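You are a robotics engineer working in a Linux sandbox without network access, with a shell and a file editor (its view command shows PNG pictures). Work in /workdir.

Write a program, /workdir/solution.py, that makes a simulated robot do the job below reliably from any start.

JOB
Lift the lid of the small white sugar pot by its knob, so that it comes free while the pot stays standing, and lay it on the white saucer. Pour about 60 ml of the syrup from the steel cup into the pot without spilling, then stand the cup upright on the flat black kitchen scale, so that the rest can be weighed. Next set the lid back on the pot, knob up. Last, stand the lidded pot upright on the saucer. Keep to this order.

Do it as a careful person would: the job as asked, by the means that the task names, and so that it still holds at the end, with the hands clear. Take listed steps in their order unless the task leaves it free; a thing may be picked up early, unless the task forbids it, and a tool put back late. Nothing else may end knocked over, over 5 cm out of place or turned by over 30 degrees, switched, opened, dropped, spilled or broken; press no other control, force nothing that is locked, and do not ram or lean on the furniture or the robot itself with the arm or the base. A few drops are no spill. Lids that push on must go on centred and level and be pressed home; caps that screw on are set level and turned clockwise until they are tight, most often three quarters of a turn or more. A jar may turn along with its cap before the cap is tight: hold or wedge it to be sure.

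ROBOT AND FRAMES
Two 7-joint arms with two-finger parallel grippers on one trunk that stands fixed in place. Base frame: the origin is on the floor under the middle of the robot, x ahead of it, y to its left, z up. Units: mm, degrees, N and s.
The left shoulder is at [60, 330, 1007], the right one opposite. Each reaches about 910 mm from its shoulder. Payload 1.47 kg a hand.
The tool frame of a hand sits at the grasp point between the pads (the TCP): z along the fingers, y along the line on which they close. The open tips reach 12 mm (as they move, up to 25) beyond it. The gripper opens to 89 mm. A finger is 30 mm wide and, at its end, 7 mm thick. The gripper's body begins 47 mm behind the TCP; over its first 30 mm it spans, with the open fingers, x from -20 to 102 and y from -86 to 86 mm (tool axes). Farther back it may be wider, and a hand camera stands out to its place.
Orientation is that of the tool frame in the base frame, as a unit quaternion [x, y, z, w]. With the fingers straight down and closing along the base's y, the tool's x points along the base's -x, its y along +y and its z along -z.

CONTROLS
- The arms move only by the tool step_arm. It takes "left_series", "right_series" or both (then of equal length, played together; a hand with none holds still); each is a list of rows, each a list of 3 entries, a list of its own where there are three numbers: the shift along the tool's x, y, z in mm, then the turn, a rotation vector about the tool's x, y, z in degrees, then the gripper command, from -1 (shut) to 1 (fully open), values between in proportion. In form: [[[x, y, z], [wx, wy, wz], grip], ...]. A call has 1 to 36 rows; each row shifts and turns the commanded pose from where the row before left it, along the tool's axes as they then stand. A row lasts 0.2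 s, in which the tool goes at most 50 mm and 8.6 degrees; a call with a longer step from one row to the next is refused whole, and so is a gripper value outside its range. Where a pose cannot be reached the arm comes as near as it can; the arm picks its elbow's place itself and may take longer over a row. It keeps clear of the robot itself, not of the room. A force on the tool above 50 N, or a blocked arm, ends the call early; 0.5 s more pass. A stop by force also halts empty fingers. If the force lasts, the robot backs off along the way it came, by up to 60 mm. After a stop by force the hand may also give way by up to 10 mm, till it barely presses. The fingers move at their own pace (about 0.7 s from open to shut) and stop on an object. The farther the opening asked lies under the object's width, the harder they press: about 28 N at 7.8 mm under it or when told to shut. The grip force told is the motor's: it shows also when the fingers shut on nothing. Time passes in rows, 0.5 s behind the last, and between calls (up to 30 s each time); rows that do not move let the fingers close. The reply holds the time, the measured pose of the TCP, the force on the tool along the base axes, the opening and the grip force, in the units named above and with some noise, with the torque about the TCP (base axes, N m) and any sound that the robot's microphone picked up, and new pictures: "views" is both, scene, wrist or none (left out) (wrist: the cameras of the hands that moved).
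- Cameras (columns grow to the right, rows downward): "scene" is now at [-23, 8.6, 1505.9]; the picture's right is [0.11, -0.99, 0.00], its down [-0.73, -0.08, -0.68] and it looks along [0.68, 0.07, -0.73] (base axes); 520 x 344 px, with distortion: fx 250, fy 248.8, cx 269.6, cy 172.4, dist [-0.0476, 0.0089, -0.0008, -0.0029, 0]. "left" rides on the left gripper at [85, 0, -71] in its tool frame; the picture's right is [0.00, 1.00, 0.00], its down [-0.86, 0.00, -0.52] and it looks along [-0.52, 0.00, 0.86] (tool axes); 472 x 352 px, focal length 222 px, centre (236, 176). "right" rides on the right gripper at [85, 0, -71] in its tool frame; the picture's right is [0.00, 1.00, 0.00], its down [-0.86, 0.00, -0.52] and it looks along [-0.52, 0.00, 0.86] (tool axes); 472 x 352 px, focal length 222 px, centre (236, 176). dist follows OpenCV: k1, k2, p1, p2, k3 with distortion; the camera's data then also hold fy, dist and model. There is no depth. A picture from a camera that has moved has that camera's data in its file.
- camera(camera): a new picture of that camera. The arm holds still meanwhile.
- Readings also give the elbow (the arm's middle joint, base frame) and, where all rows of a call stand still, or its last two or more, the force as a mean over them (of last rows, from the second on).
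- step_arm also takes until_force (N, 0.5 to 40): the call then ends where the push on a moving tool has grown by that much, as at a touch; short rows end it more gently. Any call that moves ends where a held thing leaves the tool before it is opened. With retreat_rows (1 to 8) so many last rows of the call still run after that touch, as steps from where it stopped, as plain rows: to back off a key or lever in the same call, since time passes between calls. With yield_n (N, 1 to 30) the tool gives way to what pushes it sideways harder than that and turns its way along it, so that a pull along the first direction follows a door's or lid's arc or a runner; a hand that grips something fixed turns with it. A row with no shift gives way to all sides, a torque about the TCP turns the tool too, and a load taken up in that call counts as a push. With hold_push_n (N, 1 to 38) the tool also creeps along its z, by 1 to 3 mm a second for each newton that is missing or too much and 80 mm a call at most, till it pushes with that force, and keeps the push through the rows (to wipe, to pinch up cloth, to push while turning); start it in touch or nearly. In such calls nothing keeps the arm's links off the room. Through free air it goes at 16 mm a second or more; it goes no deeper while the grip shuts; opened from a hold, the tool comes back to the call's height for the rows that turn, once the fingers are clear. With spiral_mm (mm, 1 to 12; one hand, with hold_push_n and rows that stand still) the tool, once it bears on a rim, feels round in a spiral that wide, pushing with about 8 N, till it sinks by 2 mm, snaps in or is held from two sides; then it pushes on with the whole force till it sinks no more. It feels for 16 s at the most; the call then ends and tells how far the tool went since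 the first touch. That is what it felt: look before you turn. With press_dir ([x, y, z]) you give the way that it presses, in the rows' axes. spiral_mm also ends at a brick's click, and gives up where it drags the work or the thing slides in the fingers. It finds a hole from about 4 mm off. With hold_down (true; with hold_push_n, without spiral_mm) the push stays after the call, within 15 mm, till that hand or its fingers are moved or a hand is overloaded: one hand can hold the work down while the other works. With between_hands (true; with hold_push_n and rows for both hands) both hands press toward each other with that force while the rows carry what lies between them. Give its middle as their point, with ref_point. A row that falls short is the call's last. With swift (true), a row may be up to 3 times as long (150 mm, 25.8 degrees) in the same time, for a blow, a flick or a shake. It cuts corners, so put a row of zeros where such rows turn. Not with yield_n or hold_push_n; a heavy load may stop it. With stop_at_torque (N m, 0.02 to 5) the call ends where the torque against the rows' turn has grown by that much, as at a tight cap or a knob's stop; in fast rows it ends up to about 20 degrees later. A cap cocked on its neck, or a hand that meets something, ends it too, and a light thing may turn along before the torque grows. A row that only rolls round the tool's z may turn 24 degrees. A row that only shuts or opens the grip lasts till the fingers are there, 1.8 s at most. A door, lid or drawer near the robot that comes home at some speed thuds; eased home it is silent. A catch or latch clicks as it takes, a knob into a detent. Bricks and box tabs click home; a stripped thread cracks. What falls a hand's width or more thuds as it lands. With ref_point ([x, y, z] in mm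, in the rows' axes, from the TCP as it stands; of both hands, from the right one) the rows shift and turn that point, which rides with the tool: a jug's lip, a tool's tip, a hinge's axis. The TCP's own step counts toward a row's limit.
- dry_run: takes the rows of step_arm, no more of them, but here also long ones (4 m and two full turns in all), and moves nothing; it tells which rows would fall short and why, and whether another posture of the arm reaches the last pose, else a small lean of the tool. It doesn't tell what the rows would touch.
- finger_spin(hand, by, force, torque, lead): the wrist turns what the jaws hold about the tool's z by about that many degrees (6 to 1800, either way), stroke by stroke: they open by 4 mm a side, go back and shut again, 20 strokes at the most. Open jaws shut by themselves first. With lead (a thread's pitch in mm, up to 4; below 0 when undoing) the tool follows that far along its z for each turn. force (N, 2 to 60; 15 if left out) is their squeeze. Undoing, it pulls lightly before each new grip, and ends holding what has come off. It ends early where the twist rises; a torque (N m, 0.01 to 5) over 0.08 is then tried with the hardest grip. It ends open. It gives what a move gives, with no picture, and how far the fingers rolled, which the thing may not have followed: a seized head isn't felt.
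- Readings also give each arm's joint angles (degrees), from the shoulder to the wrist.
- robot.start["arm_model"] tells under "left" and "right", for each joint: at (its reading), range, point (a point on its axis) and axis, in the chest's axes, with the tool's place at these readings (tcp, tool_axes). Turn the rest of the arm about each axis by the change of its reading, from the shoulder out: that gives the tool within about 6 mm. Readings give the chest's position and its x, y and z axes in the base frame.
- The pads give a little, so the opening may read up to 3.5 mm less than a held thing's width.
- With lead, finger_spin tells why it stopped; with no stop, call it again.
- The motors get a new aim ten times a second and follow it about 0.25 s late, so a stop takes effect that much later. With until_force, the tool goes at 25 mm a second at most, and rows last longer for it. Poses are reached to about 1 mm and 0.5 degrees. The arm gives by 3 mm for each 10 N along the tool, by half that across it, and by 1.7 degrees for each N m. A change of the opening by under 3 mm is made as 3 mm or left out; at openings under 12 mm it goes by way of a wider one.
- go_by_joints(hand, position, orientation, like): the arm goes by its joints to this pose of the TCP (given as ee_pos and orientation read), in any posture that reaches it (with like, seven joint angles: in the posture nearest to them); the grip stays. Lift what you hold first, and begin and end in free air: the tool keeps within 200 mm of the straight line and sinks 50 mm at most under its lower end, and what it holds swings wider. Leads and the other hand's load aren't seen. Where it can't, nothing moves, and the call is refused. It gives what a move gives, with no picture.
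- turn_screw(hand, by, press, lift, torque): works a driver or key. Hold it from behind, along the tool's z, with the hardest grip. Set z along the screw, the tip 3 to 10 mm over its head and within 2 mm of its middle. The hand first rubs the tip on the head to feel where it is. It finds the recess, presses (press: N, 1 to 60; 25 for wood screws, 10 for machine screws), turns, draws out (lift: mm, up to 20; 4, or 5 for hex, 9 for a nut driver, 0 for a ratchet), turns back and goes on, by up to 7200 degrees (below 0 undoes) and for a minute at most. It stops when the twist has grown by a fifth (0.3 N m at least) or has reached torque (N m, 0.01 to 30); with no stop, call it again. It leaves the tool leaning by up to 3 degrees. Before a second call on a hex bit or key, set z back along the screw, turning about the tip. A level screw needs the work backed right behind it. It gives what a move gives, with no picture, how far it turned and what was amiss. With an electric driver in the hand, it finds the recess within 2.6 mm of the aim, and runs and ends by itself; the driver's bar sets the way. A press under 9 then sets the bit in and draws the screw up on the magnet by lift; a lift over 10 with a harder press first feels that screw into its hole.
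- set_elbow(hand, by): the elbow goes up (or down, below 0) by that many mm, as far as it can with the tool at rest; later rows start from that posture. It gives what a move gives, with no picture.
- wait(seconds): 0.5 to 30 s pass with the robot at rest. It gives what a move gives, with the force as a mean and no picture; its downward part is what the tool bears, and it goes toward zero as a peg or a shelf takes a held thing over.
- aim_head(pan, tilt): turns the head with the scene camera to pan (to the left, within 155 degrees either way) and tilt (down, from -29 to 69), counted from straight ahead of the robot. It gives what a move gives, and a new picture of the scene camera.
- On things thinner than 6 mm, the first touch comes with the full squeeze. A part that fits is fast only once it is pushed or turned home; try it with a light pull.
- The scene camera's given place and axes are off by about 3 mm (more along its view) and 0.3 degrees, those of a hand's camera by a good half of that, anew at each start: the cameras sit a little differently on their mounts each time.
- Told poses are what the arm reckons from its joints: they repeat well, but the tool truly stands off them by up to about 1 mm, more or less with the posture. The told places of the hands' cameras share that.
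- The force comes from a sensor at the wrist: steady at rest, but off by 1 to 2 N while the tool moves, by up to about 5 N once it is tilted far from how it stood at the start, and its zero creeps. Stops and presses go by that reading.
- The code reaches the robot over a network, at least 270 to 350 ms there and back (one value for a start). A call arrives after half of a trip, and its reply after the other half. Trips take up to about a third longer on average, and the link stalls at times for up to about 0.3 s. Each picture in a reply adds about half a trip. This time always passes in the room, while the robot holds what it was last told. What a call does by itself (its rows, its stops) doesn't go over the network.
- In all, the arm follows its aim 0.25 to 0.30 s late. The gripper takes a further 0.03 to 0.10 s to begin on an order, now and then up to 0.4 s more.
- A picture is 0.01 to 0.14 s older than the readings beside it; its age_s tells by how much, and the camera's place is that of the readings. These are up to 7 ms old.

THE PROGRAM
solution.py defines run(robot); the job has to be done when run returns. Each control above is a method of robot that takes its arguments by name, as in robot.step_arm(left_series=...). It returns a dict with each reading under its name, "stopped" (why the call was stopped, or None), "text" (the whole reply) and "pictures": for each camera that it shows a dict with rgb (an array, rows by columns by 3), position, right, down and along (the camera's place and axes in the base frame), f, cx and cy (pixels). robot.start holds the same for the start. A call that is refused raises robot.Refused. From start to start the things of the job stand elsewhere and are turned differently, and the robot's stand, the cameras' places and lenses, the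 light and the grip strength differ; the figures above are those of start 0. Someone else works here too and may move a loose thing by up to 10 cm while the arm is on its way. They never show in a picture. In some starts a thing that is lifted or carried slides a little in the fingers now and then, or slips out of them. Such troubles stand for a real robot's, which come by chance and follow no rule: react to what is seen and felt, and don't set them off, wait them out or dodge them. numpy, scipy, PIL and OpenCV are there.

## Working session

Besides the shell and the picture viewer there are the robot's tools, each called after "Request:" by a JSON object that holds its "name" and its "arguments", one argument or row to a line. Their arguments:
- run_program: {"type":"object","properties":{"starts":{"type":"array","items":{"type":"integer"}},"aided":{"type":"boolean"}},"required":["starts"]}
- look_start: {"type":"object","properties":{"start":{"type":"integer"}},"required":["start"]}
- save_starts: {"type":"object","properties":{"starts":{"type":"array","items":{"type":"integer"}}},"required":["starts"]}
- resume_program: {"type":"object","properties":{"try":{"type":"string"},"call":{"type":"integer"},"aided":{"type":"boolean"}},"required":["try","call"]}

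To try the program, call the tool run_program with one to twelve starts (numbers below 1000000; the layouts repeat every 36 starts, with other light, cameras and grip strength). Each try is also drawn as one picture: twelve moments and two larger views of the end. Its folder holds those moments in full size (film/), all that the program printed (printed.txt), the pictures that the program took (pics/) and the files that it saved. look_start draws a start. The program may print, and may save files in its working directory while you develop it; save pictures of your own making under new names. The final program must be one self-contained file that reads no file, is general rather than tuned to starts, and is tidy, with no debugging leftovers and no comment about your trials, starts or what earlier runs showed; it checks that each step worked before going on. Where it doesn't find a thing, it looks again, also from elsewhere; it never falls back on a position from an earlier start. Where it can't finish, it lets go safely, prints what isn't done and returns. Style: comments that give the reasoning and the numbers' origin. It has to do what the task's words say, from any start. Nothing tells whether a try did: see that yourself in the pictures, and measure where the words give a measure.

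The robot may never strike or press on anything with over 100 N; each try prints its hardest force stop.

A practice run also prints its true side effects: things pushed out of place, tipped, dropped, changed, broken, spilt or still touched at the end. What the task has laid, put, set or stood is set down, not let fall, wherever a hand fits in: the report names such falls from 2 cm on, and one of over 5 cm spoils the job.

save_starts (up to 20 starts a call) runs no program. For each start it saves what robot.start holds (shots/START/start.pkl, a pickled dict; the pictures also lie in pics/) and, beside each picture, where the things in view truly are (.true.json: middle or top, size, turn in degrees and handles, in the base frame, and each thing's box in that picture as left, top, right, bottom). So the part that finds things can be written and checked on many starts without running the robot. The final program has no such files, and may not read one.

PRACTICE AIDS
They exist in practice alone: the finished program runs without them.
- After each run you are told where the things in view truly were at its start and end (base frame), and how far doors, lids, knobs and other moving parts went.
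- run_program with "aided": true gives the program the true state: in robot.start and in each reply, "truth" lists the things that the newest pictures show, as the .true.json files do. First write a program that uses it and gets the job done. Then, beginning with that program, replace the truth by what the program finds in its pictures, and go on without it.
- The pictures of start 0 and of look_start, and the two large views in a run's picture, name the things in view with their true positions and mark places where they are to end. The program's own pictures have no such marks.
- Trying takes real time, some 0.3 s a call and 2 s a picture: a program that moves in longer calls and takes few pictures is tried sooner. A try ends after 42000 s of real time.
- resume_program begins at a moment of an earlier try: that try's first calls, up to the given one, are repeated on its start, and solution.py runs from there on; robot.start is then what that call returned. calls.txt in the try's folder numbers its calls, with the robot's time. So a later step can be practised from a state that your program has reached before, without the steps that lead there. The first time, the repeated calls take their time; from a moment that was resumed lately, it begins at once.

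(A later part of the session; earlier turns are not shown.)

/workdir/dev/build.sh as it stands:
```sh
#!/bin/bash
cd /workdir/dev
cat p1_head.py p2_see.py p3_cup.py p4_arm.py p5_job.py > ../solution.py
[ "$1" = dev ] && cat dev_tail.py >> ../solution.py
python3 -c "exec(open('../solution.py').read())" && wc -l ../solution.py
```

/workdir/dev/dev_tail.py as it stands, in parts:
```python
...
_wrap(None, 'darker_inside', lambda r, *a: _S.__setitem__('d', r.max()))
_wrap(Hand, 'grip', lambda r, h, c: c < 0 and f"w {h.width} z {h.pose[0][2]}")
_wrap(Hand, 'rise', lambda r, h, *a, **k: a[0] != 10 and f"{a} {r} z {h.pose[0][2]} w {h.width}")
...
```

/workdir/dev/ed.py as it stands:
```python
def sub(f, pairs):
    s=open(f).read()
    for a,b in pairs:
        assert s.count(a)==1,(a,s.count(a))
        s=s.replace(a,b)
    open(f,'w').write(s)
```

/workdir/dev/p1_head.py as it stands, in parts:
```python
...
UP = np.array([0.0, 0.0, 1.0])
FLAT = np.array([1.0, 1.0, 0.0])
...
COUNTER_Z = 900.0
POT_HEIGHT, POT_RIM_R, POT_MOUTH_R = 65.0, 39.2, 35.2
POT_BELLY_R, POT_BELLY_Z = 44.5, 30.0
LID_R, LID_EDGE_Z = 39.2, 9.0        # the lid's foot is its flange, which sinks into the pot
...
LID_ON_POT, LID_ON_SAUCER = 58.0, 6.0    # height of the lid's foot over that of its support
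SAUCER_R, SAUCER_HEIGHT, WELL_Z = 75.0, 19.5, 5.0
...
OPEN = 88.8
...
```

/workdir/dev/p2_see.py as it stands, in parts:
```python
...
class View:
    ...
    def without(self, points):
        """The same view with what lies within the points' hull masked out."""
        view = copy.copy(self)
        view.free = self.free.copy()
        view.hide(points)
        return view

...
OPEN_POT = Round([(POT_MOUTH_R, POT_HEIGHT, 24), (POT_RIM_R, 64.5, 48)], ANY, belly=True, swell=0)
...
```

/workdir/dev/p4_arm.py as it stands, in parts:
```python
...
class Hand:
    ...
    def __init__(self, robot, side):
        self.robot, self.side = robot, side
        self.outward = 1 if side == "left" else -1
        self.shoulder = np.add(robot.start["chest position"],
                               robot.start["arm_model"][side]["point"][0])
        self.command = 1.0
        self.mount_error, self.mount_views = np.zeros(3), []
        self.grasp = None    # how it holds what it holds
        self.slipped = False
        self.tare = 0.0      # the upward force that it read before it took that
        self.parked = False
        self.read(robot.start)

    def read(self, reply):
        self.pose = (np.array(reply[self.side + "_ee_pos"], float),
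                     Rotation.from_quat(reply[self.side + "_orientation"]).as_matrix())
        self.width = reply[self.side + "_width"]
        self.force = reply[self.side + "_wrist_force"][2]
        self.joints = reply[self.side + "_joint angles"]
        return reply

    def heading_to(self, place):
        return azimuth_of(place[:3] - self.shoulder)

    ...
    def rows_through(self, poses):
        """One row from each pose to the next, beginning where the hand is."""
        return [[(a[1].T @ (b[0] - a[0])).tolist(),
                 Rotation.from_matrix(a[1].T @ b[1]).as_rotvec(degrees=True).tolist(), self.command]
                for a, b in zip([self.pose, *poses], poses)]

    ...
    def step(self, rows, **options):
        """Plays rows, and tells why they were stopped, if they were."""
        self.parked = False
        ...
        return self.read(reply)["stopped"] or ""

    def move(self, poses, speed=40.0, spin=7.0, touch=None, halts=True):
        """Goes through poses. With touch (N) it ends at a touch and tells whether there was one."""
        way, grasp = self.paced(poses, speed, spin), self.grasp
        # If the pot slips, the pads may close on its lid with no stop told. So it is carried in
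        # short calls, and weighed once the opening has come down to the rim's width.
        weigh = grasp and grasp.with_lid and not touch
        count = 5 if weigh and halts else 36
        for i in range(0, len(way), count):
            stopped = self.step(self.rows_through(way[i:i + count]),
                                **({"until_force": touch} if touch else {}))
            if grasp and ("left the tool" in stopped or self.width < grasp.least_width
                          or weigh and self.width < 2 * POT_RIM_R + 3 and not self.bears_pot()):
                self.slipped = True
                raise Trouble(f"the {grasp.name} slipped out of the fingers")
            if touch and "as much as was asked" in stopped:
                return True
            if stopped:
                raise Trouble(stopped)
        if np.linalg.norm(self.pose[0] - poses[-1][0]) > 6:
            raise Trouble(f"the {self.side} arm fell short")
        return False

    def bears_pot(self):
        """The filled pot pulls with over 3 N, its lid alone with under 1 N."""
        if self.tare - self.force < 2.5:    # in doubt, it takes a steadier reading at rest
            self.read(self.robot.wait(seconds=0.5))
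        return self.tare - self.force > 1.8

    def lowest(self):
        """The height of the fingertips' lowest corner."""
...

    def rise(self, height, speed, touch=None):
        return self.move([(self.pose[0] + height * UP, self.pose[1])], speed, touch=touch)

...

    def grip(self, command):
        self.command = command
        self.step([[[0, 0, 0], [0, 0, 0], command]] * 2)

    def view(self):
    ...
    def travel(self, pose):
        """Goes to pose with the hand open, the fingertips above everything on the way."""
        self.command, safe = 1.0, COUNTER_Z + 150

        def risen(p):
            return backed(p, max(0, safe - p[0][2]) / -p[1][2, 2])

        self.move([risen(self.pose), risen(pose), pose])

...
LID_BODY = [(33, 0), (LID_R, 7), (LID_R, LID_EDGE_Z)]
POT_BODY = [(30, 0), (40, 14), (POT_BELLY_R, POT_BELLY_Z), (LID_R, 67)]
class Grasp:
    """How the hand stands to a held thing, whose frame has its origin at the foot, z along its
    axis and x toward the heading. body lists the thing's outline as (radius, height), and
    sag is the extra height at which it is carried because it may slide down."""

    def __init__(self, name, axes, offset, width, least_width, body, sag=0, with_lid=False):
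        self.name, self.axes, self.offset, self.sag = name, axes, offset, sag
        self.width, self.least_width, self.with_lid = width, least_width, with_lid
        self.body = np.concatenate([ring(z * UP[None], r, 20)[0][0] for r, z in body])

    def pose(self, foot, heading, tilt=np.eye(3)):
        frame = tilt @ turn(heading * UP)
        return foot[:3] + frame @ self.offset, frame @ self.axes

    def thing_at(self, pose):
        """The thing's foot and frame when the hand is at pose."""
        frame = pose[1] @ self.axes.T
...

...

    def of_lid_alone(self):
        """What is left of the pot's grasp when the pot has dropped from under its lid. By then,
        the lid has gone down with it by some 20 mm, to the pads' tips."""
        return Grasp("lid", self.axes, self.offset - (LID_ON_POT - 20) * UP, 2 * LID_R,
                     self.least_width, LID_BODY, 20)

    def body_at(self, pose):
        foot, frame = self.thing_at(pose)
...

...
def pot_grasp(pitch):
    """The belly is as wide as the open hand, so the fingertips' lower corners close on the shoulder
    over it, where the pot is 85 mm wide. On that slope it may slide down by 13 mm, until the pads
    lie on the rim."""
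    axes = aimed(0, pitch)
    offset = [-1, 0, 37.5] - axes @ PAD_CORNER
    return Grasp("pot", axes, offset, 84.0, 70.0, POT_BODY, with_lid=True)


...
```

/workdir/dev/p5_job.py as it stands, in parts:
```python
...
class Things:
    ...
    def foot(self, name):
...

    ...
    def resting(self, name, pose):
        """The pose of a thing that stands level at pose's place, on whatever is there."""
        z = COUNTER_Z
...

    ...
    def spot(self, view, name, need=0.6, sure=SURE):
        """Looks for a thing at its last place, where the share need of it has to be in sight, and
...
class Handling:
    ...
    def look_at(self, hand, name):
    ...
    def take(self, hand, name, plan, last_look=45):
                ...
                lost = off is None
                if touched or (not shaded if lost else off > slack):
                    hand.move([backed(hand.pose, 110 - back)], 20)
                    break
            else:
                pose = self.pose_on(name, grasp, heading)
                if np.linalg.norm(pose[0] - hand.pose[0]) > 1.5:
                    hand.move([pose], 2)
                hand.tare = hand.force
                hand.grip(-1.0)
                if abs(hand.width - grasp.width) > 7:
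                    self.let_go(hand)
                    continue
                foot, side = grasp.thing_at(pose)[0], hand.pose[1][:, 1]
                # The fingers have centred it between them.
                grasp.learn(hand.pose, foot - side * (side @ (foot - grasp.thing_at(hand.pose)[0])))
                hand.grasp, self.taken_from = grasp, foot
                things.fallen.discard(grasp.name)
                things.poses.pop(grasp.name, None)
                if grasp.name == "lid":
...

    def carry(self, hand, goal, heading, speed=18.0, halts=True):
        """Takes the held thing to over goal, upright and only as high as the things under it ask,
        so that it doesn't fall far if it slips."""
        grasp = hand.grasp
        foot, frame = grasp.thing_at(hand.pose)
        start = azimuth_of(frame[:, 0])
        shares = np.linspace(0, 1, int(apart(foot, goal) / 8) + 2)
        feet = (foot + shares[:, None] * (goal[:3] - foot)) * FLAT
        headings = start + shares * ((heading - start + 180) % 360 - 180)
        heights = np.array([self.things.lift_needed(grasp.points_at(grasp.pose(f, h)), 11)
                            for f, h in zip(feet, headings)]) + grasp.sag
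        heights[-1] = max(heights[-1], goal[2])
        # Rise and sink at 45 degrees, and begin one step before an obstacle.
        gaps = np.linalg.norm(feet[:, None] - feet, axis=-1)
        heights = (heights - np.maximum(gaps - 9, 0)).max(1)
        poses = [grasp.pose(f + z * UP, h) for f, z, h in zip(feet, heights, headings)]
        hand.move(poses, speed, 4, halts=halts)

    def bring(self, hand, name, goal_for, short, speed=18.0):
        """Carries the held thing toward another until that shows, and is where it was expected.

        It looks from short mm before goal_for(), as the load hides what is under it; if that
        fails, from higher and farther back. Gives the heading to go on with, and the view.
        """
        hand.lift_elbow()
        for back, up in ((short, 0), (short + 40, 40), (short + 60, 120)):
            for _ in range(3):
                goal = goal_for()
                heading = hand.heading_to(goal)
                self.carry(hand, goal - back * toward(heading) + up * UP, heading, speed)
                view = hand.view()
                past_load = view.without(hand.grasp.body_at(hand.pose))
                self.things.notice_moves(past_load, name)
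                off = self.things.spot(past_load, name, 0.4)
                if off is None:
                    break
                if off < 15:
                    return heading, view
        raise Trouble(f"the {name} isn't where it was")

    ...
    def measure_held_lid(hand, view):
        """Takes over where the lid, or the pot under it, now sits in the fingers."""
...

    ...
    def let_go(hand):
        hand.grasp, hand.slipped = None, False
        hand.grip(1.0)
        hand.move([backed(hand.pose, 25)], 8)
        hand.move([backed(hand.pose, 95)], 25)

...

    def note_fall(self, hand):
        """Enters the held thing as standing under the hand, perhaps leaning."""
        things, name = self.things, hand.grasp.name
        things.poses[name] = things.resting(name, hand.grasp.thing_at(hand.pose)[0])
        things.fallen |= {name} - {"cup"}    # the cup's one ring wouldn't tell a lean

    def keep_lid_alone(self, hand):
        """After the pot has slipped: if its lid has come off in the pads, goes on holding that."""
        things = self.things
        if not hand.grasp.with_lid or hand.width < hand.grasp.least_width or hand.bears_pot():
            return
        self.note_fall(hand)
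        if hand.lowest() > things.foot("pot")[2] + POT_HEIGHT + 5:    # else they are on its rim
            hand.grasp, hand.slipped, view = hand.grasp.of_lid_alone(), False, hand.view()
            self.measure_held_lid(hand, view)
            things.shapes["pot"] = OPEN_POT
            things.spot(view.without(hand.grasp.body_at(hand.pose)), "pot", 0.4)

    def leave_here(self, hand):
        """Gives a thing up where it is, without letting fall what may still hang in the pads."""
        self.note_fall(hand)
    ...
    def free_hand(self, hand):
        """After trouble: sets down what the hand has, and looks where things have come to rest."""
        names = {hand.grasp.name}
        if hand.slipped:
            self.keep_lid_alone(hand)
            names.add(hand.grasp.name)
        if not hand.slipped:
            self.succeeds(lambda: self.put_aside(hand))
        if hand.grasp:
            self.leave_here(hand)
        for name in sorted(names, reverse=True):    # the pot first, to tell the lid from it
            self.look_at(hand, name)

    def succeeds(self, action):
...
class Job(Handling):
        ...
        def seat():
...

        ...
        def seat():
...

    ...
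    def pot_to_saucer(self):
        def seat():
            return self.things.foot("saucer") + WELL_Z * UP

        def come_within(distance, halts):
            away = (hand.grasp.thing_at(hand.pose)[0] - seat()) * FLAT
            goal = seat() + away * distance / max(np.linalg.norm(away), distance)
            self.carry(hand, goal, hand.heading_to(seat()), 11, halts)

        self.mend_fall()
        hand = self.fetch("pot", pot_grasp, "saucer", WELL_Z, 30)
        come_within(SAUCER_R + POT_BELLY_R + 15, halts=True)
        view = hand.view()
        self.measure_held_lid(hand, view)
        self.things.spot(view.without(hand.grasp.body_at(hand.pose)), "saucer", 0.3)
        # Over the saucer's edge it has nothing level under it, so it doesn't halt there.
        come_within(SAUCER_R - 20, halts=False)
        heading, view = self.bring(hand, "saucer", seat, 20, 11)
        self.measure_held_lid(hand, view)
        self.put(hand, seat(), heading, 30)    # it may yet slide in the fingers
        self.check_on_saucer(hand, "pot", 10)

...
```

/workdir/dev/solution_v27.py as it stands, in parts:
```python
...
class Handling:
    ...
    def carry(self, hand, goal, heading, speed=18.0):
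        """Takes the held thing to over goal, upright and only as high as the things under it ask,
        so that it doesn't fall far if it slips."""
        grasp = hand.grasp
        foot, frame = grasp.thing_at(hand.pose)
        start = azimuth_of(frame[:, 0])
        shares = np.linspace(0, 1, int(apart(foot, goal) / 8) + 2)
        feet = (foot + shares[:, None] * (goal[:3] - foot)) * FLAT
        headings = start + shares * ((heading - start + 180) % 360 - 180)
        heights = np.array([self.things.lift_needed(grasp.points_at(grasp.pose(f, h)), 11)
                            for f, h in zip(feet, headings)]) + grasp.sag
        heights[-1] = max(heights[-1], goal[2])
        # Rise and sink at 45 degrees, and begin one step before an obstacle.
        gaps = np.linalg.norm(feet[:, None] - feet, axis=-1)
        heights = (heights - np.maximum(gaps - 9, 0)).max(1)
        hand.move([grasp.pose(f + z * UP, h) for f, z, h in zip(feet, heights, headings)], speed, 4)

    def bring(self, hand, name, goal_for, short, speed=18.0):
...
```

```bash
cd /workdir/dev && cp p4_arm.py p4_v28.py && cp p5_job.py p5_v28.py && python3 - <<'E'
from ed import sub
sub('p4_arm.py',[
("        self.command = 1.0\n        self.mount_error", "        self.opening = OPEN    # what the fingers are told\n        self.mount_error"),
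("        self.grasp = None    # how it holds what it holds\n", "        self.grasp = None      # how it holds what it holds\n"),
("        self.tare = 0.0      # the upward force that it read before it took that\n", ""),
("""        self.force = reply[self.side + "_wrist_force"][2]\n""", ""),
('''        return [[(a[1].T @ (b[0] - a[0])).tolist(),
                 Rotation.from_matrix(a[1].T @ b[1]).as_rotvec(degrees=True).tolist(), self.command]
''','''        grip = 2 * self.opening / OPEN - 1
        return [[(a[1].T @ (b[0] - a[0])).tolist(),
                 Rotation.from_matrix(a[1].T @ b[1]).as_rotvec(degrees=True).tolist(), grip]
'''),
("touch=None, halts=True):", "touch=None):"),
('''        # If the pot slips, the pads may close on its lid with no stop told. So it is carried in
        # short calls, and weighed once the opening has come down to the rim's width.
        weigh = grasp and grasp.with_lid and not touch
        count = 5 if weigh and halts else 36
        for i in range(0, len(way), count):
            stopped = self.step(self.rows_through(way[i:i + count]),
''','''        for i in range(0, len(way), 36):
            stopped = self.step(self.rows_through(way[i:i + 36]),
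'''),
('''            if grasp and ("left the tool" in stopped or self.width < grasp.least_width
                          or weigh and self.width < 2 * POT_RIM_R + 3 and not self.bears_pot()):
''','''            if grasp and ("left the tool" in stopped or self.width < grasp.least_width):
'''),
('''    def bears_pot(self):
        """The filled pot pulls with over 3 N, its lid alone with under 1 N."""
        if self.tare - self.force < 2.5:    # in doubt, it takes a steadier reading at rest
            self.read(self.robot.wait(seconds=0.5))
        return self.tare - self.force > 1.8

''',''),
('''    def grip(self, command):
        self.command = command
        self.step([[[0, 0, 0], [0, 0, 0], command]] * 2)
''','''    def grip(self, opening):
        self.opening = opening
        self.step([[[0, 0, 0], [0, 0, 0], 2 * opening / OPEN - 1]] * 2)
'''),
("self.command, safe = 1.0, COUNTER_Z + 150", "self.opening, safe = OPEN, COUNTER_Z + 150"),
('''    axis and x toward the heading. body lists the thing's outline as (radius, height), and
    sag is the extra height at which it is carried because it may slide down."""

    def __init__(self, name, axes, offset, width, least_width, body, sag=0, with_lid=False):
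        self.name, self.axes, self.offset, self.sag = name, axes, offset, sag
        self.width, self.least_width, self.with_lid = width, least_width, with_lid
''','''    axis and x toward the heading. The fingers are told to close to opening and should stop at
    width; under least_width they have lost it. body is its outline, as (radius, height)."""

    def __init__(self, name, axes, offset, width, least_width, body, opening=0.0):
        self.name, self.axes, self.offset = name, axes, offset
        self.width, self.least_width, self.opening = width, least_width, opening
'''),
('''    def of_lid_alone(self):
        """What is left of the pot's grasp when the pot has dropped from under its lid. By then,
        the lid has gone down with it by some 20 mm, to the pads' tips."""
        return Grasp("lid", self.axes, self.offset - (LID_ON_POT - 20) * UP, 2 * LID_R,
                     self.least_width, LID_BODY, 20)

''',''),
('''    over it, where the pot is 85 mm wide. On that slope it may slide down by 13 mm, until the pads
    lie on the rim."""
''','''    over it, where the pot is 85 mm wide. They are told to stay 1 mm wider than the lid, so that
    they don't pluck that off if the pot slips."""
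'''),
('''84.0, 70.0, POT_BODY, with_lid=True)''','''85.0, 2 * LID_R + 2, POT_BODY, opening=2 * LID_R + 1)'''),
])
sub('p5_job.py',[
('''                hand.tare = hand.force
                hand.grip(-1.0)
                if abs(hand.width - grasp.width) > 7:
''','''                hand.grip(grasp.opening)
                if not grasp.least_width < hand.width < grasp.width + 7:
'''),
("speed=18.0, halts=True):", "speed=18.0):"),
("for f, h in zip(feet, headings)]) + grasp.sag", "for f, h in zip(feet, headings)])"),
('''        poses = [grasp.pose(f + z * UP, h) for f, z, h in zip(feet, heights, headings)]
        hand.move(poses, speed, 4, halts=halts)
''','''        hand.move([grasp.pose(f + z * UP, h) for f, z, h in zip(feet, heights, headings)], speed, 4)
'''),
("        hand.grip(1.0)\n", "        hand.grip(OPEN)\n"),
('''    def note_fall(self, hand):
        """Enters the held thing as standing under the hand, perhaps leaning."""
        things, name = self.things, hand.grasp.name
        things.poses[name] = things.resting(name, hand.grasp.thing_at(hand.pose)[0])
        things.fallen |= {name} - {"cup"}    # the cup's one ring wouldn't tell a lean

    def keep_lid_alone(self, hand):
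        """After the pot has slipped: if its lid has come off in the pads, goes on holding that."""
        things = self.things
        if not hand.grasp.with_lid or hand.width < hand.grasp.least_width or hand.bears_pot():
            return
        self.note_fall(hand)
        if hand.lowest() > things.foot("pot")[2] + POT_HEIGHT + 5:    # else they are on its rim
            hand.grasp, hand.slipped, view = hand.grasp.of_lid_alone(), False, hand.view()
            self.measure_held_lid(hand, view)
            things.shapes["pot"] = OPEN_POT
            things.spot(view.without(hand.grasp.body_at(hand.pose)), "pot", 0.4)

''',''),
('''        self.note_fall(hand)
        hand.grasp = None
        hand.grip(-1.0)
        if hand.width < 4:
            hand.rise(40, 8)    # shut fingers may hang inside it
        else:
            self.succeeds(lambda: hand.rise(COUNTER_Z + 4 - hand.lowest(), 1.5, touch=3.5))
        self.let_go(hand)
''','''        things, grasp, hand.grasp = self.things, hand.grasp, None
        things.poses[grasp.name] = things.resting(grasp.name, grasp.thing_at(hand.pose)[0])
        things.fallen |= {grasp.name} - {"cup"}    # the cup's one ring wouldn't tell a lean
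        hand.grip(grasp.opening)
        if hand.width < 4:
            hand.rise(40, 8)    # shut fingers may hang inside it
        elif hand.width > grasp.opening + 0.5:
            self.succeeds(lambda: hand.rise(COUNTER_Z + 4 - hand.lowest(), 1.5, touch=3.5))
        self.let_go(hand)
'''),
('''        names = {hand.grasp.name}
        if hand.slipped:
            self.keep_lid_alone(hand)
            names.add(hand.grasp.name)
        if not hand.slipped:
''','''        name = hand.grasp.name
        if not hand.slipped:
'''),
('''        for name in sorted(names, reverse=True):    # the pot first, to tell the lid from it
            self.look_at(hand, name)
''','''        self.look_at(hand, name)
'''),
('''        def come_within(distance, halts):
            away = (hand.grasp.thing_at(hand.pose)[0] - seat()) * FLAT
            goal = seat() + away * distance / max(np.linalg.norm(away), distance)
            self.carry(hand, goal, hand.heading_to(seat()), 11, halts)

''',''),
('''        come_within(SAUCER_R + POT_BELLY_R + 15, halts=True)
        view = hand.view()
        self.measure_held_lid(hand, view)
        self.things.spot(view.without(hand.grasp.body_at(hand.pose)), "saucer", 0.3)
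        # Over the saucer's edge it has nothing level under it, so it doesn't halt there.
        come_within(SAUCER_R - 20, halts=False)
''','''        # It has to clear the saucer's edge, so beside that it is checked for having slid down.
        clear, away = SAUCER_R + POT_BELLY_R + 15, (self.taken_from - seat()) * FLAT
        beside = seat() + away * clear / max(np.linalg.norm(away), clear)
        self.carry(hand, beside, hand.heading_to(seat()), 11)
        view = hand.view()
        self.measure_held_lid(hand, view)
        self.things.spot(view.without(hand.grasp.body_at(hand.pose)), "saucer", 0.3)
'''),
])
sub('dev_tail.py',[("lambda r, h, c: c < 0 and", "lambda r, h, c: c < 88 and")])
E
grep -n "command\|\.force\|tare\|sag\|with_lid\|LID_BODY" p[1-5]_{head,see,cup,arm,job}.py 2>/dev/null; ./build.sh dev; awk 'length>100' ../solution.py | head -3; cat p2_see.py | sed -n 150,335p
```

```text
p2_see.py:281:            # The cameras disagree by some mm, so each may shift its vote by one step.
p4_arm.py:183:LID_BODY = [(33, 0), (LID_R, 7), (LID_R, LID_EDGE_Z)]
p4_arm.py:227:    return Grasp("lid", axes, offset, KNOB_WIDTH, 8.0, LID_BODY)
1556 ../solution.py
_NAMES = {'pot': 'sugar bowl', 'lid': 'sugar bowl lid', 'cup': 'steel grounds cup', 'saucer': 'saucer', 'scale': 'kitchen scale'}
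    return '' if not t else f" T{[round(v) for v in t['centre'][:2]]+[round(t['foot_top_z'][0])]}t{t['tilt']}"
            o = f(**kw); _T['n'] += 1; _T['t'] = o.get('t', _T['t']); _T['pic'] += len(o.get('pictures') or {})
        return (along * free).sum(1) / np.maximum(free.sum(1), 17), free.mean(1)


class Slab:
    """The scale: a black rectangle with round corners and a bright display at one end.

    A pose's fourth number is the azimuth of that end.
    """

    height = SCALE_HEIGHT
    fourths, fourth_near = np.arange(0, 360, 12.0), span(8, 2)

    def __init__(self):
        def rectangle(size, corner, count):
            half = np.array(size) / 2
            sides = [(np.eye(2)[k] * s, np.eye(2)[1 - k] * t)
                     for k in (0, 1) for s in (-1, 1) for t in np.linspace(-1, 1, count)]
            normals, along = map(np.array, zip(*sides))
            return normals * half + along * (half - corner), normals

        body, outward = rectangle((SCALE_LENGTH, SCALE_WIDTH), SCALE_CORNER, 9)
        display, display_outward = rectangle(DISPLAY_SIZE, 6, 4)
        self.points = np.concatenate([body, display + [DISPLAY_AT, 0]])
        self.tangents = np.concatenate([outward, display_outward])[:, ::-1]
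        # Pairs of a dark and a bright point: across the outline, and across the display's edge.
        lit = grid([DISPLAY_AT], np.linspace(-20, 20, 6))
        self.dark = np.concatenate([(body - 13 * outward)[::2], lit - [30, 0]])
        self.bright = np.concatenate([(body + 13 * outward)[::2], lit])

    @staticmethod
    def turned(poses, flat):
        return (flat[:, :1] * toward(poses[:, 3])[:, None]
                + flat[:, 1:] * toward(poses[:, 3] + 90)[:, None])

    def placed(self, poses, flat):
        return (poses[:, :3] + self.height * UP)[:, None] + self.turned(poses, flat)

    def outline(self, view, poses):
        points = self.placed(poses, self.points)
        return points, self.turned(poses, self.tangents), np.ones(points.shape[:2])

    def rough(self, view, poses, need=14):
        dark, bright = (view.project(self.placed(poses, p)) for p in (self.dark, self.bright))
        free = view.at(view.free, dark) * view.at(view.free, bright)
        step = np.clip(view.at(view.light, bright) - view.at(view.light, dark), -0.6, 0.6) / 0.6
        return (step * free).sum(1) / np.maximum(free.sum(1), need), free.mean(1)

    def tone(self, view, poses):
        return smooth_step(self.rough(view, poses, 2)[0], 0.15, 0.45)


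WHITE, DARK, ANY = (-0.25, 0.7), (-9, -0.55), (-9, 0.3)
LID = Round([(LID_R, LID_EDGE_Z, 48), (KNOB_R, KNOB_Z + 1, 12)], WHITE)
LID_EDGE = Round(LID.rings[:1], ANY)    # in the hand, which hides the knob
LIDDED_POT = Round([(r, z + LID_ON_POT, n) for r, z, n in LID.rings], WHITE, belly=True)
# With swell, the mouth's ring would be drawn toward the strong edge of the syrup inside.
OPEN_POT = Round([(POT_MOUTH_R, POT_HEIGHT, 24), (POT_RIM_R, 64.5, 48)], ANY, belly=True, swell=0)
SAUCER = Round([(SAUCER_R, SAUCER_HEIGHT, 64)], WHITE)
CUP = Round([(35.4, 85.5, 48)], DARK)    # the edge that shows is the rim's inner one
SCALE = Slab()


def agreement(view, shape, poses, field, need):
    """The mean match along the outline, less where under the share need of it is in sight."""
    points, tangents, weights = shape.outline(view, poses)
    along, free = view.edges(field, points, tangents)
    seen = weights * free
    return ((along * seen).sum(1) / np.maximum(seen.sum(1), need * weights.sum(1)),
            seen.sum(1) / weights.sum(1))


def settle(view, shape, pose, slack, need=0.6):
    """The best pose within about slack mm of pose, its score, and the share that is in sight."""
    pixel = view.pixel(pose[:3] + shape.height * UP)
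    near = span(slack, max(pixel, slack / 7))
    poses = pose + grid(near, near, [0], shape.fourth_near, [0], [0])
    pose = poses[agreement(view, shape, poses, view.broad, need)[0].argmax()]
    pose, _ = climb(lambda p: agreement(view, shape, p, view.sharp, need)[0], pose,
                    [pixel / 2, pixel / 2, 0, 0.5, 0, 0], 4)
    score, seen = agreement(view, shape, pose[None], view.plain, need)
    return pose, float(score[0] * shape.tone(view, pose[None])[0]), float(seen[0])


def settle_leaning(view, shape, pose, slack, lean, need=0.6):
    """As settle, for a fallen thing: its height is free too, and its slopes within lean.

    The size of the lid's edge tells the distance, and the knob's place within it the lean.
    """
    top = pose[:3] + shape.height * axes_of(pose[4:])
    ray = unit(top - view.eye)
    across = unit(np.cross(ray, view.axes[1]))
    frame = np.array([across, np.cross(ray, across), ray])

    def poses_of(p):    # shifts of the top across and along the ray, and the slopes
        feet = top + p[:, :3] @ frame - shape.height * axes_of(p[:, 3:])
        return np.column_stack([feet, np.zeros(len(p)), p[:, 3:]])

    def score(field):
        return lambda p: agreement(view, shape, poses_of(p), field, need)[0]

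    near, slopes = span(slack, slack / 4), span(lean, min(lean / 2, 0.15))
    starts = grid(near, near, span(2 * slack, slack), pose[4] + slopes, pose[5] + slopes)
    starts = starts[np.argsort(-in_parts(score(view.broad), starts))[:24:4]]
    found = [climb(score(view.broad), p, [0.8, 0.8, 3, 0.06, 0.06], 2) for p in starts]
    best, _ = max(found, key=lambda f: f[1])
    best, _ = climb(score(view.sharp), best, [0.3, 0.3, 1, 0.02, 0.02], 3)
    pose = poses_of(best[None])
    return pose[0], float(score(view.plain)(best[None])[0] * shape.tone(view, pose)[0])


def find_held_lid(view, foot, heights):
    """The foot of a lid in the hand, sought in a range of heights about foot, and its score."""
    poses = level(foot) + grid(span(12, 1), span(12, 1), np.arange(*heights, 1.5), [0], [0], [0])
    pose = poses[agreement(view, LID_EDGE, poses, view.broad, 0.3)[0].argmax()]
    pose, _ = climb(lambda p: agreement(view, LID_EDGE, p, view.sharp, 0.3)[0], pose,
                    [0.3, 0.3, 0.5, 0, 0, 0], 3)
    return pose[:3], float(agreement(view, LID_EDGE, pose[None], view.plain, 0.3)[0][0])


def search(views, shape, middle, radius, count=6):
    """(score, pose) of a thing standing within radius of middle and at its height, best first."""
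    pixel = min(v.pixel(middle + shape.height * UP) for v in views)
    step = 14.0 if shape is SCALE else 1.7 * pixel
    offsets = span(radius, step)
    flat = grid(offsets, offsets)
    best, best_fourth = np.full(len(flat), -1.0), np.zeros(len(flat))
    for fourth in shape.fourths:
        poses = level(middle, fourth) + np.pad(flat, ((0, 0), (0, 4)))
        total, weight = 0.0, 0.0
        for view in views:
            score, seen = in_parts(lambda p: shape.rough(view, p), poses)
            # The cameras disagree by some mm, so each may shift its vote by one step.
            score = cv2.dilate(score.reshape(len(offsets), -1), np.ones((3, 3))).ravel()
            total, weight = total + score * seen, weight + seen
        score = total / (weight + 0.3)
        best_fourth[score > best] = fourth
        best = np.maximum(best, score)
    found = []
    for _ in range(count):
        k = best.argmax()
        pose = level(middle + np.append(flat[k], 0), best_fourth[k])
        best[np.hypot(*(flat - flat[k]).T) < 5 * step] = -1
        poses, scores, seen = map(np.array, zip(*[settle(v, shape, pose, 2 * step) for v in views]))
        # A thing that only one of several cameras can see is less sure.
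        score = scores @ seen / (seen.sum() + (0.3 if len(views) > 1 else 1e-6))
        found.append((float(score), poses[(scores * seen).argmax()]))
    return sorted(found, key=lambda f: -f[0])


def darker_inside(view, points, middles, gap, free=None, need=0.6):
    """How clearly the picture darkens from gap mm outside the curves to gap mm inside.

    Only points within the mask free count, and the share need of them has to be there.
    """
    out = gap * unit(points - middles[:, None])
    outer, inner = view.project(points + out), view.project(points - out)
    free = view.whole if free is None else free
    seen = view.at(free, outer) * view.at(free, inner)
    step = np.tanh((view.at(view.light, outer) - view.at(view.light, inner)) / 0.25)
    return (step * seen).sum(1) / np.maximum(seen.sum(1), need * points.shape[1])


def looks_open(view, pot, slack=0):
    """Whether the pot shows its bright rim around a shaded mouth, within slack mm of its place."""
    mouths = pot[:3] + grid(span(slack, 2), span(slack, 2), [POT_HEIGHT])
    edges = ring(mouths, POT_MOUTH_R - 0.7)[0]
    return darker_inside(view, edges, mouths, 2.5, view.free, 0.4).max() > 0.45


def mount_error(views):
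    """How far a hand's camera sits off its told place (tool frame), from its open fingers."""
    ends = np.array([[[10.6, 44.4, 9.8], [-9.4, 44.4, 9.8]],     # a pad's front edge
                     [[-13.9, 44.4, 5.8], [-13.9, 44.4, -12.2]],    # its lower edge
                     [[15.6, 51.0, 7.8], [15.6, 51.0, -2.2]],     # the finger's back
                     [[15.6, 46.5, 9.8], [15.6, 50.5, 9.8]]])    # its tip
    ends = np.concatenate([ends, ends * [1, -1, 1]])
    points = np.linspace(ends[:, 0], ends[:, 1], 10, axis=1).reshape(-1, 3)
    tangents = np.repeat(unit(ends[:, 1] - ends[:, 0]), 10, 0)

    def score(errors):
        return sum(v.edges(v.sharp, (points - errors[:, None]) @ v.tool.T + v.tcp,
                           tangents @ v.tool.T)[0].mean(1) for v in views)

    errors = grid(span(6, 0.7), span(6, 0.7), span(10, 1.5)) @ CAMERA_AXES
    return climb(score, errors[score(errors).argmax()], [0.5] * 3, 4)[0]
```

```bash
cd /workdir/dev && python3 - <<'E'
from ed import sub
sub('p5_job.py',[("if not grasp.least_width < hand.width < grasp.width + 7:","if abs(hand.width - grasp.width) > 7 or hand.width < grasp.least_width:")])
sub('p4_arm.py',[("LID_BODY = [(33, 0), (LID_R, 7), (LID_R, LID_EDGE_Z)]\n","LID_BODY = [(33, 0), (LID_R, 7), (LID_R, LID_EDGE_Z)]\n")])
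E
./build.sh dev
```

```text
1556 ../solution.py
```

Request:
{"name": "run_program", "arguments": {
  "starts": [228,63,213,70,44,47,58,78,87,6036],
  "aided": true
}}

```text
start 228: the program ran to its end; ended at 243 s after 126 calls; force stops 0; side effects: none; picture: runs/039_start228/film.png
truly, at the start (base frame, mm): sugar bowl lid middle [680.0, 34.0, 976.0], turned 0.0 degrees; saucer middle [790.0, 221.0, 910.0], turned -61.0 degrees; steel grounds cup middle [846.0, -97.0, 943.0], turned -1.0 degrees; sugar bowl middle [680.0, 34.0, 932.0], turned 0.0 degrees; kitchen scale pan top [612.0, -336.0, 918.0], turned 90.0 degrees
truly, at the end (base frame, mm): sugar bowl lid middle [790.0, 221.0, 982.0], turned 17.0 degrees; saucer middle [790.0, 221.0, 910.0], turned -61.0 degrees; steel grounds cup middle [611.0, -335.0, 961.0], turned -20.0 degrees; sugar bowl middle [790.0, 221.0, 939.0], turned 17.0 degrees; kitchen scale pan top [612.0, -336.0, 918.0], turned 90.0 degrees; kitchen scale middle [630.0, -336.0, 909.0], turned 90.0 degrees
truly, parts that move: kitchen scale tare button slides from 0 (shut) to 2 (open) mm: -0 at the start, -0 to -0 on the way, -0 at the end; top near back drawers near drawer slides from 0 (shut) to 475 (open) mm: 0 at the start, 0 to 0 on the way, 0 at the end; second near back drawers near drawer slides from 0 (shut) to 475 (open) mm: 0 at the start, 0 to 0 on the way, 0 at the end
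Done, with about 59 ml poured.

start 63: the program ran to its end; ended at 244 s after 123 calls; force stops 0; side effects: none; picture: runs/039_start63/film.png
truly, at the start (base frame, mm): sugar bowl lid middle [680.0, 136.0, 976.0], turned 0.0 degrees; saucer middle [648.0, 431.0, 910.0], turned -91.0 degrees; steel grounds cup middle [562.0, -27.0, 943.0], turned 36.0 degrees; sugar bowl middle [680.0, 136.0, 932.0], turned 0.0 degrees; kitchen scale pan top [612.0, -234.0, 918.0], turned 90.0 degrees
truly, at the end (base frame, mm): sugar bowl lid middle [648.0, 431.0, 982.0], turned 24.0 degrees; saucer middle [648.0, 431.0, 910.0], turned -91.0 degrees; steel grounds cup middle [612.0, -234.0, 961.0], turned 26.0 degrees; sugar bowl middle [649.0, 432.0, 939.0], turned 25.0 degrees; kitchen scale pan top [612.0, -234.0, 918.0], turned 90.0 degrees
truly, parts that move: kitchen scale tare button slides from 0 (shut) to 2 (open) mm: -0 at the start, -0 to -0 on the way, -0 at the end; top near back drawers near drawer slides from 0 (shut) to 475 (open) mm: 0 at the start, 0 to 0 on the way, 0 at the end; second near back drawers near drawer slides from 0 (shut) to 475 (open) mm: 0 at the start, 0 to 0 on the way, 0 at the end
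Done, with about 60 ml poured.

start 213: the program ran to its end; ended at 248 s after 127 calls; force stops 0; side effects: none; picture: runs/039_start213/film.png
truly, at the start (base frame, mm): sugar bowl lid middle [562.0, 100.0, 976.0], turned 0.0 degrees; saucer middle [627.0, 291.0, 910.0], turned 40.0 degrees; steel grounds cup middle [755.0, -136.0, 943.0], turned 180.0 degrees; sugar bowl middle [562.0, 100.0, 932.0], turned 0.0 degrees; kitchen scale pan top [494.0, -270.0, 918.0], turned 90.0 degrees
truly, at the end (base frame, mm): sugar bowl lid middle [629.0, 291.0, 982.0], turned 15.0 degrees; saucer middle [627.0, 291.0, 910.0], turned 40.0 degrees; steel grounds cup middle [494.0, -270.0, 961.0], turned 150.0 degrees; sugar bowl middle [628.0, 291.0, 939.0], turned 21.0 degrees; kitchen scale pan top [494.0, -270.0, 918.0], turned 90.0 degrees; kitchen scale middle [512.0, -270.0, 909.0], turned 90.0 degrees
truly, parts that move: kitchen scale tare button slides from 0 (shut) to 2 (open) mm: -0 at the start, -0 to -0 on the way, -0 at the end; top near back drawers near drawer slides from 0 (shut) to 475 (open) mm: 0 at the start, 0 to 0 on the way, 0 at the end; second near back drawers near drawer slides from 0 (shut) to 475 (open) mm: 0 at the start, 0 to 0 on the way, 0 at the end
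Done, with about 57 ml poured.

start 70: the program ran to its end; ended at 264 s after 142 calls; force stops 0; side effects: none; picture: runs/039_start70/film.png
truly, at the start (base frame, mm): sugar bowl lid middle [320.0, 461.0, 976.0], turned 45.0 degrees; steel grounds cup middle [632.0, 465.0, 943.0], turned 128.0 degrees; sugar bowl middle [320.0, 461.0, 932.0], turned 45.0 degrees; kitchen scale pan top [533.0, 151.0, 918.0], turned 135.0 degrees; kitchen scale middle [546.0, 164.0, 909.0], turned 135.0 degrees; kitchen scale tare button middle [568.0, 264.0, 919.0], slid to -0.0 (shut 0.0, open 2.0); paper cup middle [369.0, 793.0, 956.0], turned 45.0 degrees
truly, at the end (base frame, mm): sugar bowl lid middle [139.0, 597.0, 982.0], turned 100.0 degrees; saucer middle [137.0, 595.0, 910.0], turned 140.0 degrees; steel grounds cup middle [533.0, 151.0, 961.0], turned 86.0 degrees; sugar bowl middle [138.0, 598.0, 939.0], turned 100.0 degrees; kitchen scale pan top [533.0, 151.0, 918.0], turned 135.0 degrees; paper cup middle [369.0, 793.0, 956.0], turned 45.0 degrees; kitchen scale tare button middle [568.0, 264.0, 919.0], slid to -0.0 (shut 0.0, open 2.0)
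truly, parts that move: kitchen scale tare button slides from 0 (shut) to 2 (open) mm: -0 at the start, -0 to -0 on the way, -0 at the end; top near back drawers near drawer slides from 0 (shut) to 475 (open) mm: 0 at the start, 0 to 0 on the way, 0 at the end; second near back drawers near drawer slides from 0 (shut) to 475 (open) mm: 0 at the start, 0 to 0 on the way, 0 at the end
209s c112 p35 TROUBLE the pot slipped out of the fingers
217s c118 p36 MOVED pot [320.0, 461.0, 932.0] [278.0, 496.0, 932.0] tilt 0
217s c118 p36 MOVED lid [319.0, 461.0, 976.0] [278.0, 495.0, 976.0] tilt 0
Done, with about 61 ml poured.

start 44: the program ran to its end; ended at 305 s after 162 calls; force stops 0; side effects: none; picture: runs/039_start44/film.png
truly, at the start (base frame, mm): sugar bowl lid middle [680.0, 289.0, 976.0], turned 0.0 degrees; saucer middle [728.0, 576.0, 910.0], turned -59.0 degrees; steel grounds cup middle [638.0, 118.0, 943.0], turned 107.0 degrees; sugar bowl middle [680.0, 289.0, 932.0], turned 0.0 degrees; kitchen scale pan top [612.0, -81.0, 918.0], turned 90.0 degrees; kitchen scale middle [630.0, -81.0, 909.0], turned 90.0 degrees
truly, at the end (base frame, mm): sugar bowl lid middle [729.0, 577.0, 982.0], turned 25.0 degrees; saucer middle [728.0, 576.0, 910.0], turned -59.0 degrees; steel grounds cup middle [613.0, -81.0, 961.0], turned 91.0 degrees; sugar bowl middle [727.0, 576.0, 939.0], turned 25.0 degrees; kitchen scale pan top [612.0, -81.0, 918.0], turned 90.0 degrees
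truly, parts that move: kitchen scale tare button slides from 0 (shut) to 2 (open) mm: -0 at the start, -0 to -0 on the way, -0 at the end; top near back drawers near drawer slides from 0 (shut) to 475 (open) mm: 0 at the start, 0 to 0 on the way, 0 at the end; second near back drawers near drawer slides from 0 (shut) to 475 (open) mm: 0 at the start, 0 to 0 on the way, 0 at the end
229s c116 p37 TROUBLE the pot slipped out of the fingers
258s c134 p41 TROUBLE the pot slipped out of the fingers
266s c140 p42 MOVED pot [732.0, 578.0, 939.0] [738.0, 580.0, 939.0] tilt 0
266s c140 p42 MOVED lid [732.0, 577.0, 982.0] [740.0, 581.0, 982.0] tilt 0
Done, with about 61 ml poured.

start 47: the program ran to its end; ended at 397 s after 204 calls; force stops 0; side effects: none; picture: runs/039_start47/film.png
truly, at the start (base frame, mm): sugar bowl lid middle [680.0, 25.0, 976.0], turned 0.0 degrees; saucer middle [553.0, 254.0, 910.0], turned -174.0 degrees; steel grounds cup middle [685.0, -102.0, 943.0], turned -40.0 degrees; sugar bowl middle [680.0, 25.0, 932.0], turned 0.0 degrees; kitchen scale pan top [612.0, -345.0, 918.0], turned 90.0 degrees
truly, at the end (base frame, mm): sugar bowl lid middle [553.0, 254.0, 982.0], turned 14.0 degrees; saucer middle [553.0, 254.0, 910.0], turned -174.0 degrees; steel grounds cup middle [612.0, -345.0, 961.0], turned -62.0 degrees; sugar bowl middle [554.0, 254.0, 939.0], turned 19.0 degrees; kitchen scale pan top [612.0, -345.0, 918.0], turned 90.0 degrees; kitchen scale middle [630.0, -345.0, 909.0], turned 90.0 degrees
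truly, parts that move: kitchen scale tare button slides from 0 (shut) to 2 (open) mm: -0 at the start, -0 to -0 on the way, -0 at the end; top near back drawers near drawer slides from 0 (shut) to 475 (open) mm: 0 at the start, 0 to 0 on the way, 0 at the end; second near back drawers near drawer slides from 0 (shut) to 475 (open) mm: 0 at the start, 0 to 0 on the way, 0 at the end
249s c127 p37 TROUBLE the pot slipped out of the fingers
258s c133 p38 MOVED pot [680.0, 25.0, 932.0] [631.0, 131.0, 932.0] tilt 0
258s c133 p38 MOVED lid [681.0, 25.0, 976.0] [631.0, 131.0, 976.0] tilt 0
306s c153 p42 MOVED lid [631.0, 131.0, 976.0] [576.0, 29.0, 918.0] tilt 0
Done, with about 59 ml poured.

start 58: the program ran to its end; ended at 229 s after 120 calls; force stops 0; side effects: none; picture: runs/039_start58/film.png
truly, at the start (base frame, mm): sugar bowl lid middle [580.0, 50.0, 976.0], turned 0.0 degrees; saucer middle [591.0, 323.0, 910.0], turned 86.0 degrees; steel grounds cup middle [558.0, -128.0, 943.0], turned 123.0 degrees; sugar bowl middle [580.0, 50.0, 932.0], turned 0.0 degrees; kitchen scale pan top [512.0, -320.0, 918.0], turned 90.0 degrees; kitchen scale middle [530.0, -320.0, 909.0], turned 90.0 degrees; kitchen scale tare button middle [616.0, -265.0, 919.0], slid to -0.0 (shut 0.0, open 2.0)
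truly, at the end (base frame, mm): sugar bowl lid middle [592.0, 323.0, 982.0], turned 27.0 degrees; saucer middle [591.0, 323.0, 910.0], turned 86.0 degrees; steel grounds cup middle [512.0, -320.0, 961.0], turned 109.0 degrees; sugar bowl middle [592.0, 324.0, 939.0], turned 28.0 degrees; kitchen scale pan top [512.0, -320.0, 918.0], turned 90.0 degrees; kitchen scale middle [530.0, -320.0, 909.0], turned 90.0 degrees; kitchen scale tare button middle [616.0, -265.0, 919.0], slid to -0.0 (shut 0.0, open 2.0)
truly, parts that move: kitchen scale tare button slides from 0 (shut) to 2 (open) mm: -0 at the start, -0 to -0 on the way, -0 at the end; top near back drawers near drawer slides from 0 (shut) to 475 (open) mm: 0 at the start, 0 to 0 on the way, 0 at the end; second near back drawers near drawer slides from 0 (shut) to 475 (open) mm: 0 at the start, 0 to 0 on the way, 0 at the end
Done, with about 58 ml poured.

start 78: the program ran to its end; ended at 351 s after 180 calls; force stops 0; side effects: none; picture: runs/039_start78/film.png
truly, at the start (base frame, mm): sugar bowl lid middle [581.0, 100.0, 976.0], turned 0.0 degrees; saucer middle [680.0, 280.0, 910.0], turned -33.0 degrees; steel grounds cup middle [752.0, -100.0, 943.0], turned 115.0 degrees; sugar bowl middle [581.0, 100.0, 932.0], turned 0.0 degrees; kitchen scale pan top [513.0, -270.0, 918.0], turned 90.0 degrees
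truly, at the end (base frame, mm): sugar bowl lid middle [680.0, 279.0, 982.0], turned 16.0 degrees; saucer middle [680.0, 280.0, 910.0], turned -33.0 degrees; steel grounds cup middle [513.0, -270.0, 961.0], turned 100.0 degrees; sugar bowl middle [680.0, 279.0, 939.0], turned 21.0 degrees; kitchen scale pan top [513.0, -270.0, 918.0], turned 90.0 degrees; kitchen scale middle [531.0, -270.0, 909.0], turned 90.0 degrees
truly, parts that move: kitchen scale tare button slides from 0 (shut) to 2 (open) mm: -0 at the start, -0 to -0 on the way, -0 at the end; top near back drawers near drawer slides from 0 (shut) to 475 (open) mm: 0 at the start, 0 to 0 on the way, 0 at the end; second near back drawers near drawer slides from 0 (shut) to 475 (open) mm: 0 at the start, 0 to 0 on the way, 0 at the end
203s c105 p34 TROUBLE the lid slipped out of the fingers
214s c112 p35 MOVED lid [681.0, 280.0, 924.0] [666.0, 269.0, 927.0] tilt 6
295s c152 p47 TROUBLE the pot slipped out of the fingers
Done, with about 58 ml poured.

start 87: the program ran to its end; ended at 258 s after 128 calls; force stops 0; side effects: none; picture: runs/039_start87/film.png
truly, at the start (base frame, mm): sugar bowl lid middle [559.0, 100.0, 976.0], turned 0.0 degrees; saucer middle [491.0, 356.0, 910.0], turned -127.0 degrees; steel grounds cup middle [735.0, -54.0, 943.0], turned 47.0 degrees; sugar bowl middle [559.0, 100.0, 932.0], turned 0.0 degrees; kitchen scale pan top [491.0, -270.0, 918.0], turned 90.0 degrees; kitchen scale middle [509.0, -270.0, 909.0], turned 90.0 degrees; kitchen scale tare button middle [595.0, -215.0, 919.0], slid to -0.0 (shut 0.0, open 2.0)
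truly, at the end (base frame, mm): sugar bowl lid middle [491.0, 355.0, 982.0], turned 25.0 degrees; saucer middle [491.0, 356.0, 910.0], turned -127.0 degrees; steel grounds cup middle [491.0, -270.0, 961.0], turned 23.0 degrees; sugar bowl middle [492.0, 356.0, 939.0], turned 28.0 degrees; kitchen scale pan top [491.0, -270.0, 918.0], turned 90.0 degrees; kitchen scale middle [509.0, -270.0, 909.0], turned 90.0 degrees
truly, parts that move: kitchen scale tare button slides from 0 (shut) to 2 (open) mm: -0 at the start, -0 to -0 on the way, -0 at the end; top near back drawers near drawer slides from 0 (shut) to 475 (open) mm: 0 at the start, 0 to 0 on the way, 0 at the end; second near back drawers near drawer slides from 0 (shut) to 475 (open) mm: 0 at the start, 0 to 0 on the way, 0 at the end
Done, with about 61 ml poured.

start 6036: the program ran to its end; ended at 547 s after 269 calls; force stops 0; side effects: saucer was pushed out of place; picture: runs/039_start6036/film.png
truly, at the start (base frame, mm): sugar bowl lid middle [609.0, 150.0, 976.0], turned 0.0 degrees; saucer middle [476.0, 398.0, 910.0], turned 170.0 degrees; steel grounds cup middle [577.0, 50.0, 943.0], turned 91.0 degrees; sugar bowl middle [609.0, 150.0, 932.0], turned 0.0 degrees; kitchen scale pan top [541.0, -220.0, 918.0], turned 90.0 degrees; kitchen scale middle [559.0, -220.0, 909.0], turned 90.0 degrees; kitchen scale tare button middle [645.0, -165.0, 919.0], slid to -0.0 (shut 0.0, open 2.0)
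truly, at the end (base frame, mm): sugar bowl lid middle [477.0, 217.0, 918.0], turned 31.0 degrees; saucer middle [475.0, 394.0, 922.0], turned 165.0 degrees; steel grounds cup middle [541.0, -220.0, 961.0], turned 41.0 degrees; sugar bowl middle [461.0, 327.0, 935.0], turned 15.0 degrees; kitchen scale pan top [541.0, -220.0, 918.0], turned 90.0 degrees
truly, parts that move: kitchen scale tare button slides from 0 (shut) to 2 (open) mm: -0 at the start, -0 to -0 on the way, -0 at the end; top near back drawers near drawer slides from 0 (shut) to 475 (open) mm: 0 at the start, 0 to 0 on the way, 0 at the end; second near back drawers near drawer slides from 0 (shut) to 475 (open) mm: 0 at the start, 0 to 0 on the way, 0 at the end
250s c121 p37 TROUBLE the pot slipped out of the fingers
258s c127 p38 MOVED pot [609.0, 150.0, 932.0] [537.0, 279.0, 932.0] tilt 0
258s c127 p38 MOVED lid [608.0, 150.0, 976.0] [535.0, 279.0, 976.0] tilt 0
286s c143 p43 TROUBLE the pot slipped out of the fingers
294s c149 p44 MOVED saucer [476.0, 398.0, 910.0] [474.0, 395.0, 922.0] tilt 25
346s c170 p49 MOVED lid [492.0, 337.0, 981.0] [508.0, 211.0, 918.0] tilt 0
378s c187 p54 TROUBLE the pot slipped out of the fingers
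392s c195 p55 MOVED pot [493.0, 344.0, 938.0] [461.0, 327.0, 935.0] tilt 6
411s c208 p60 MOVED lid [508.0, 211.0, 918.0] [506.0, 119.0, 918.0] tilt 0
439s c224 p66 TROUBLE the pot isn't where it was
514s c259 p77 TROUBLE the pot isn't where it was
Not done: standing the pot on the saucer
```

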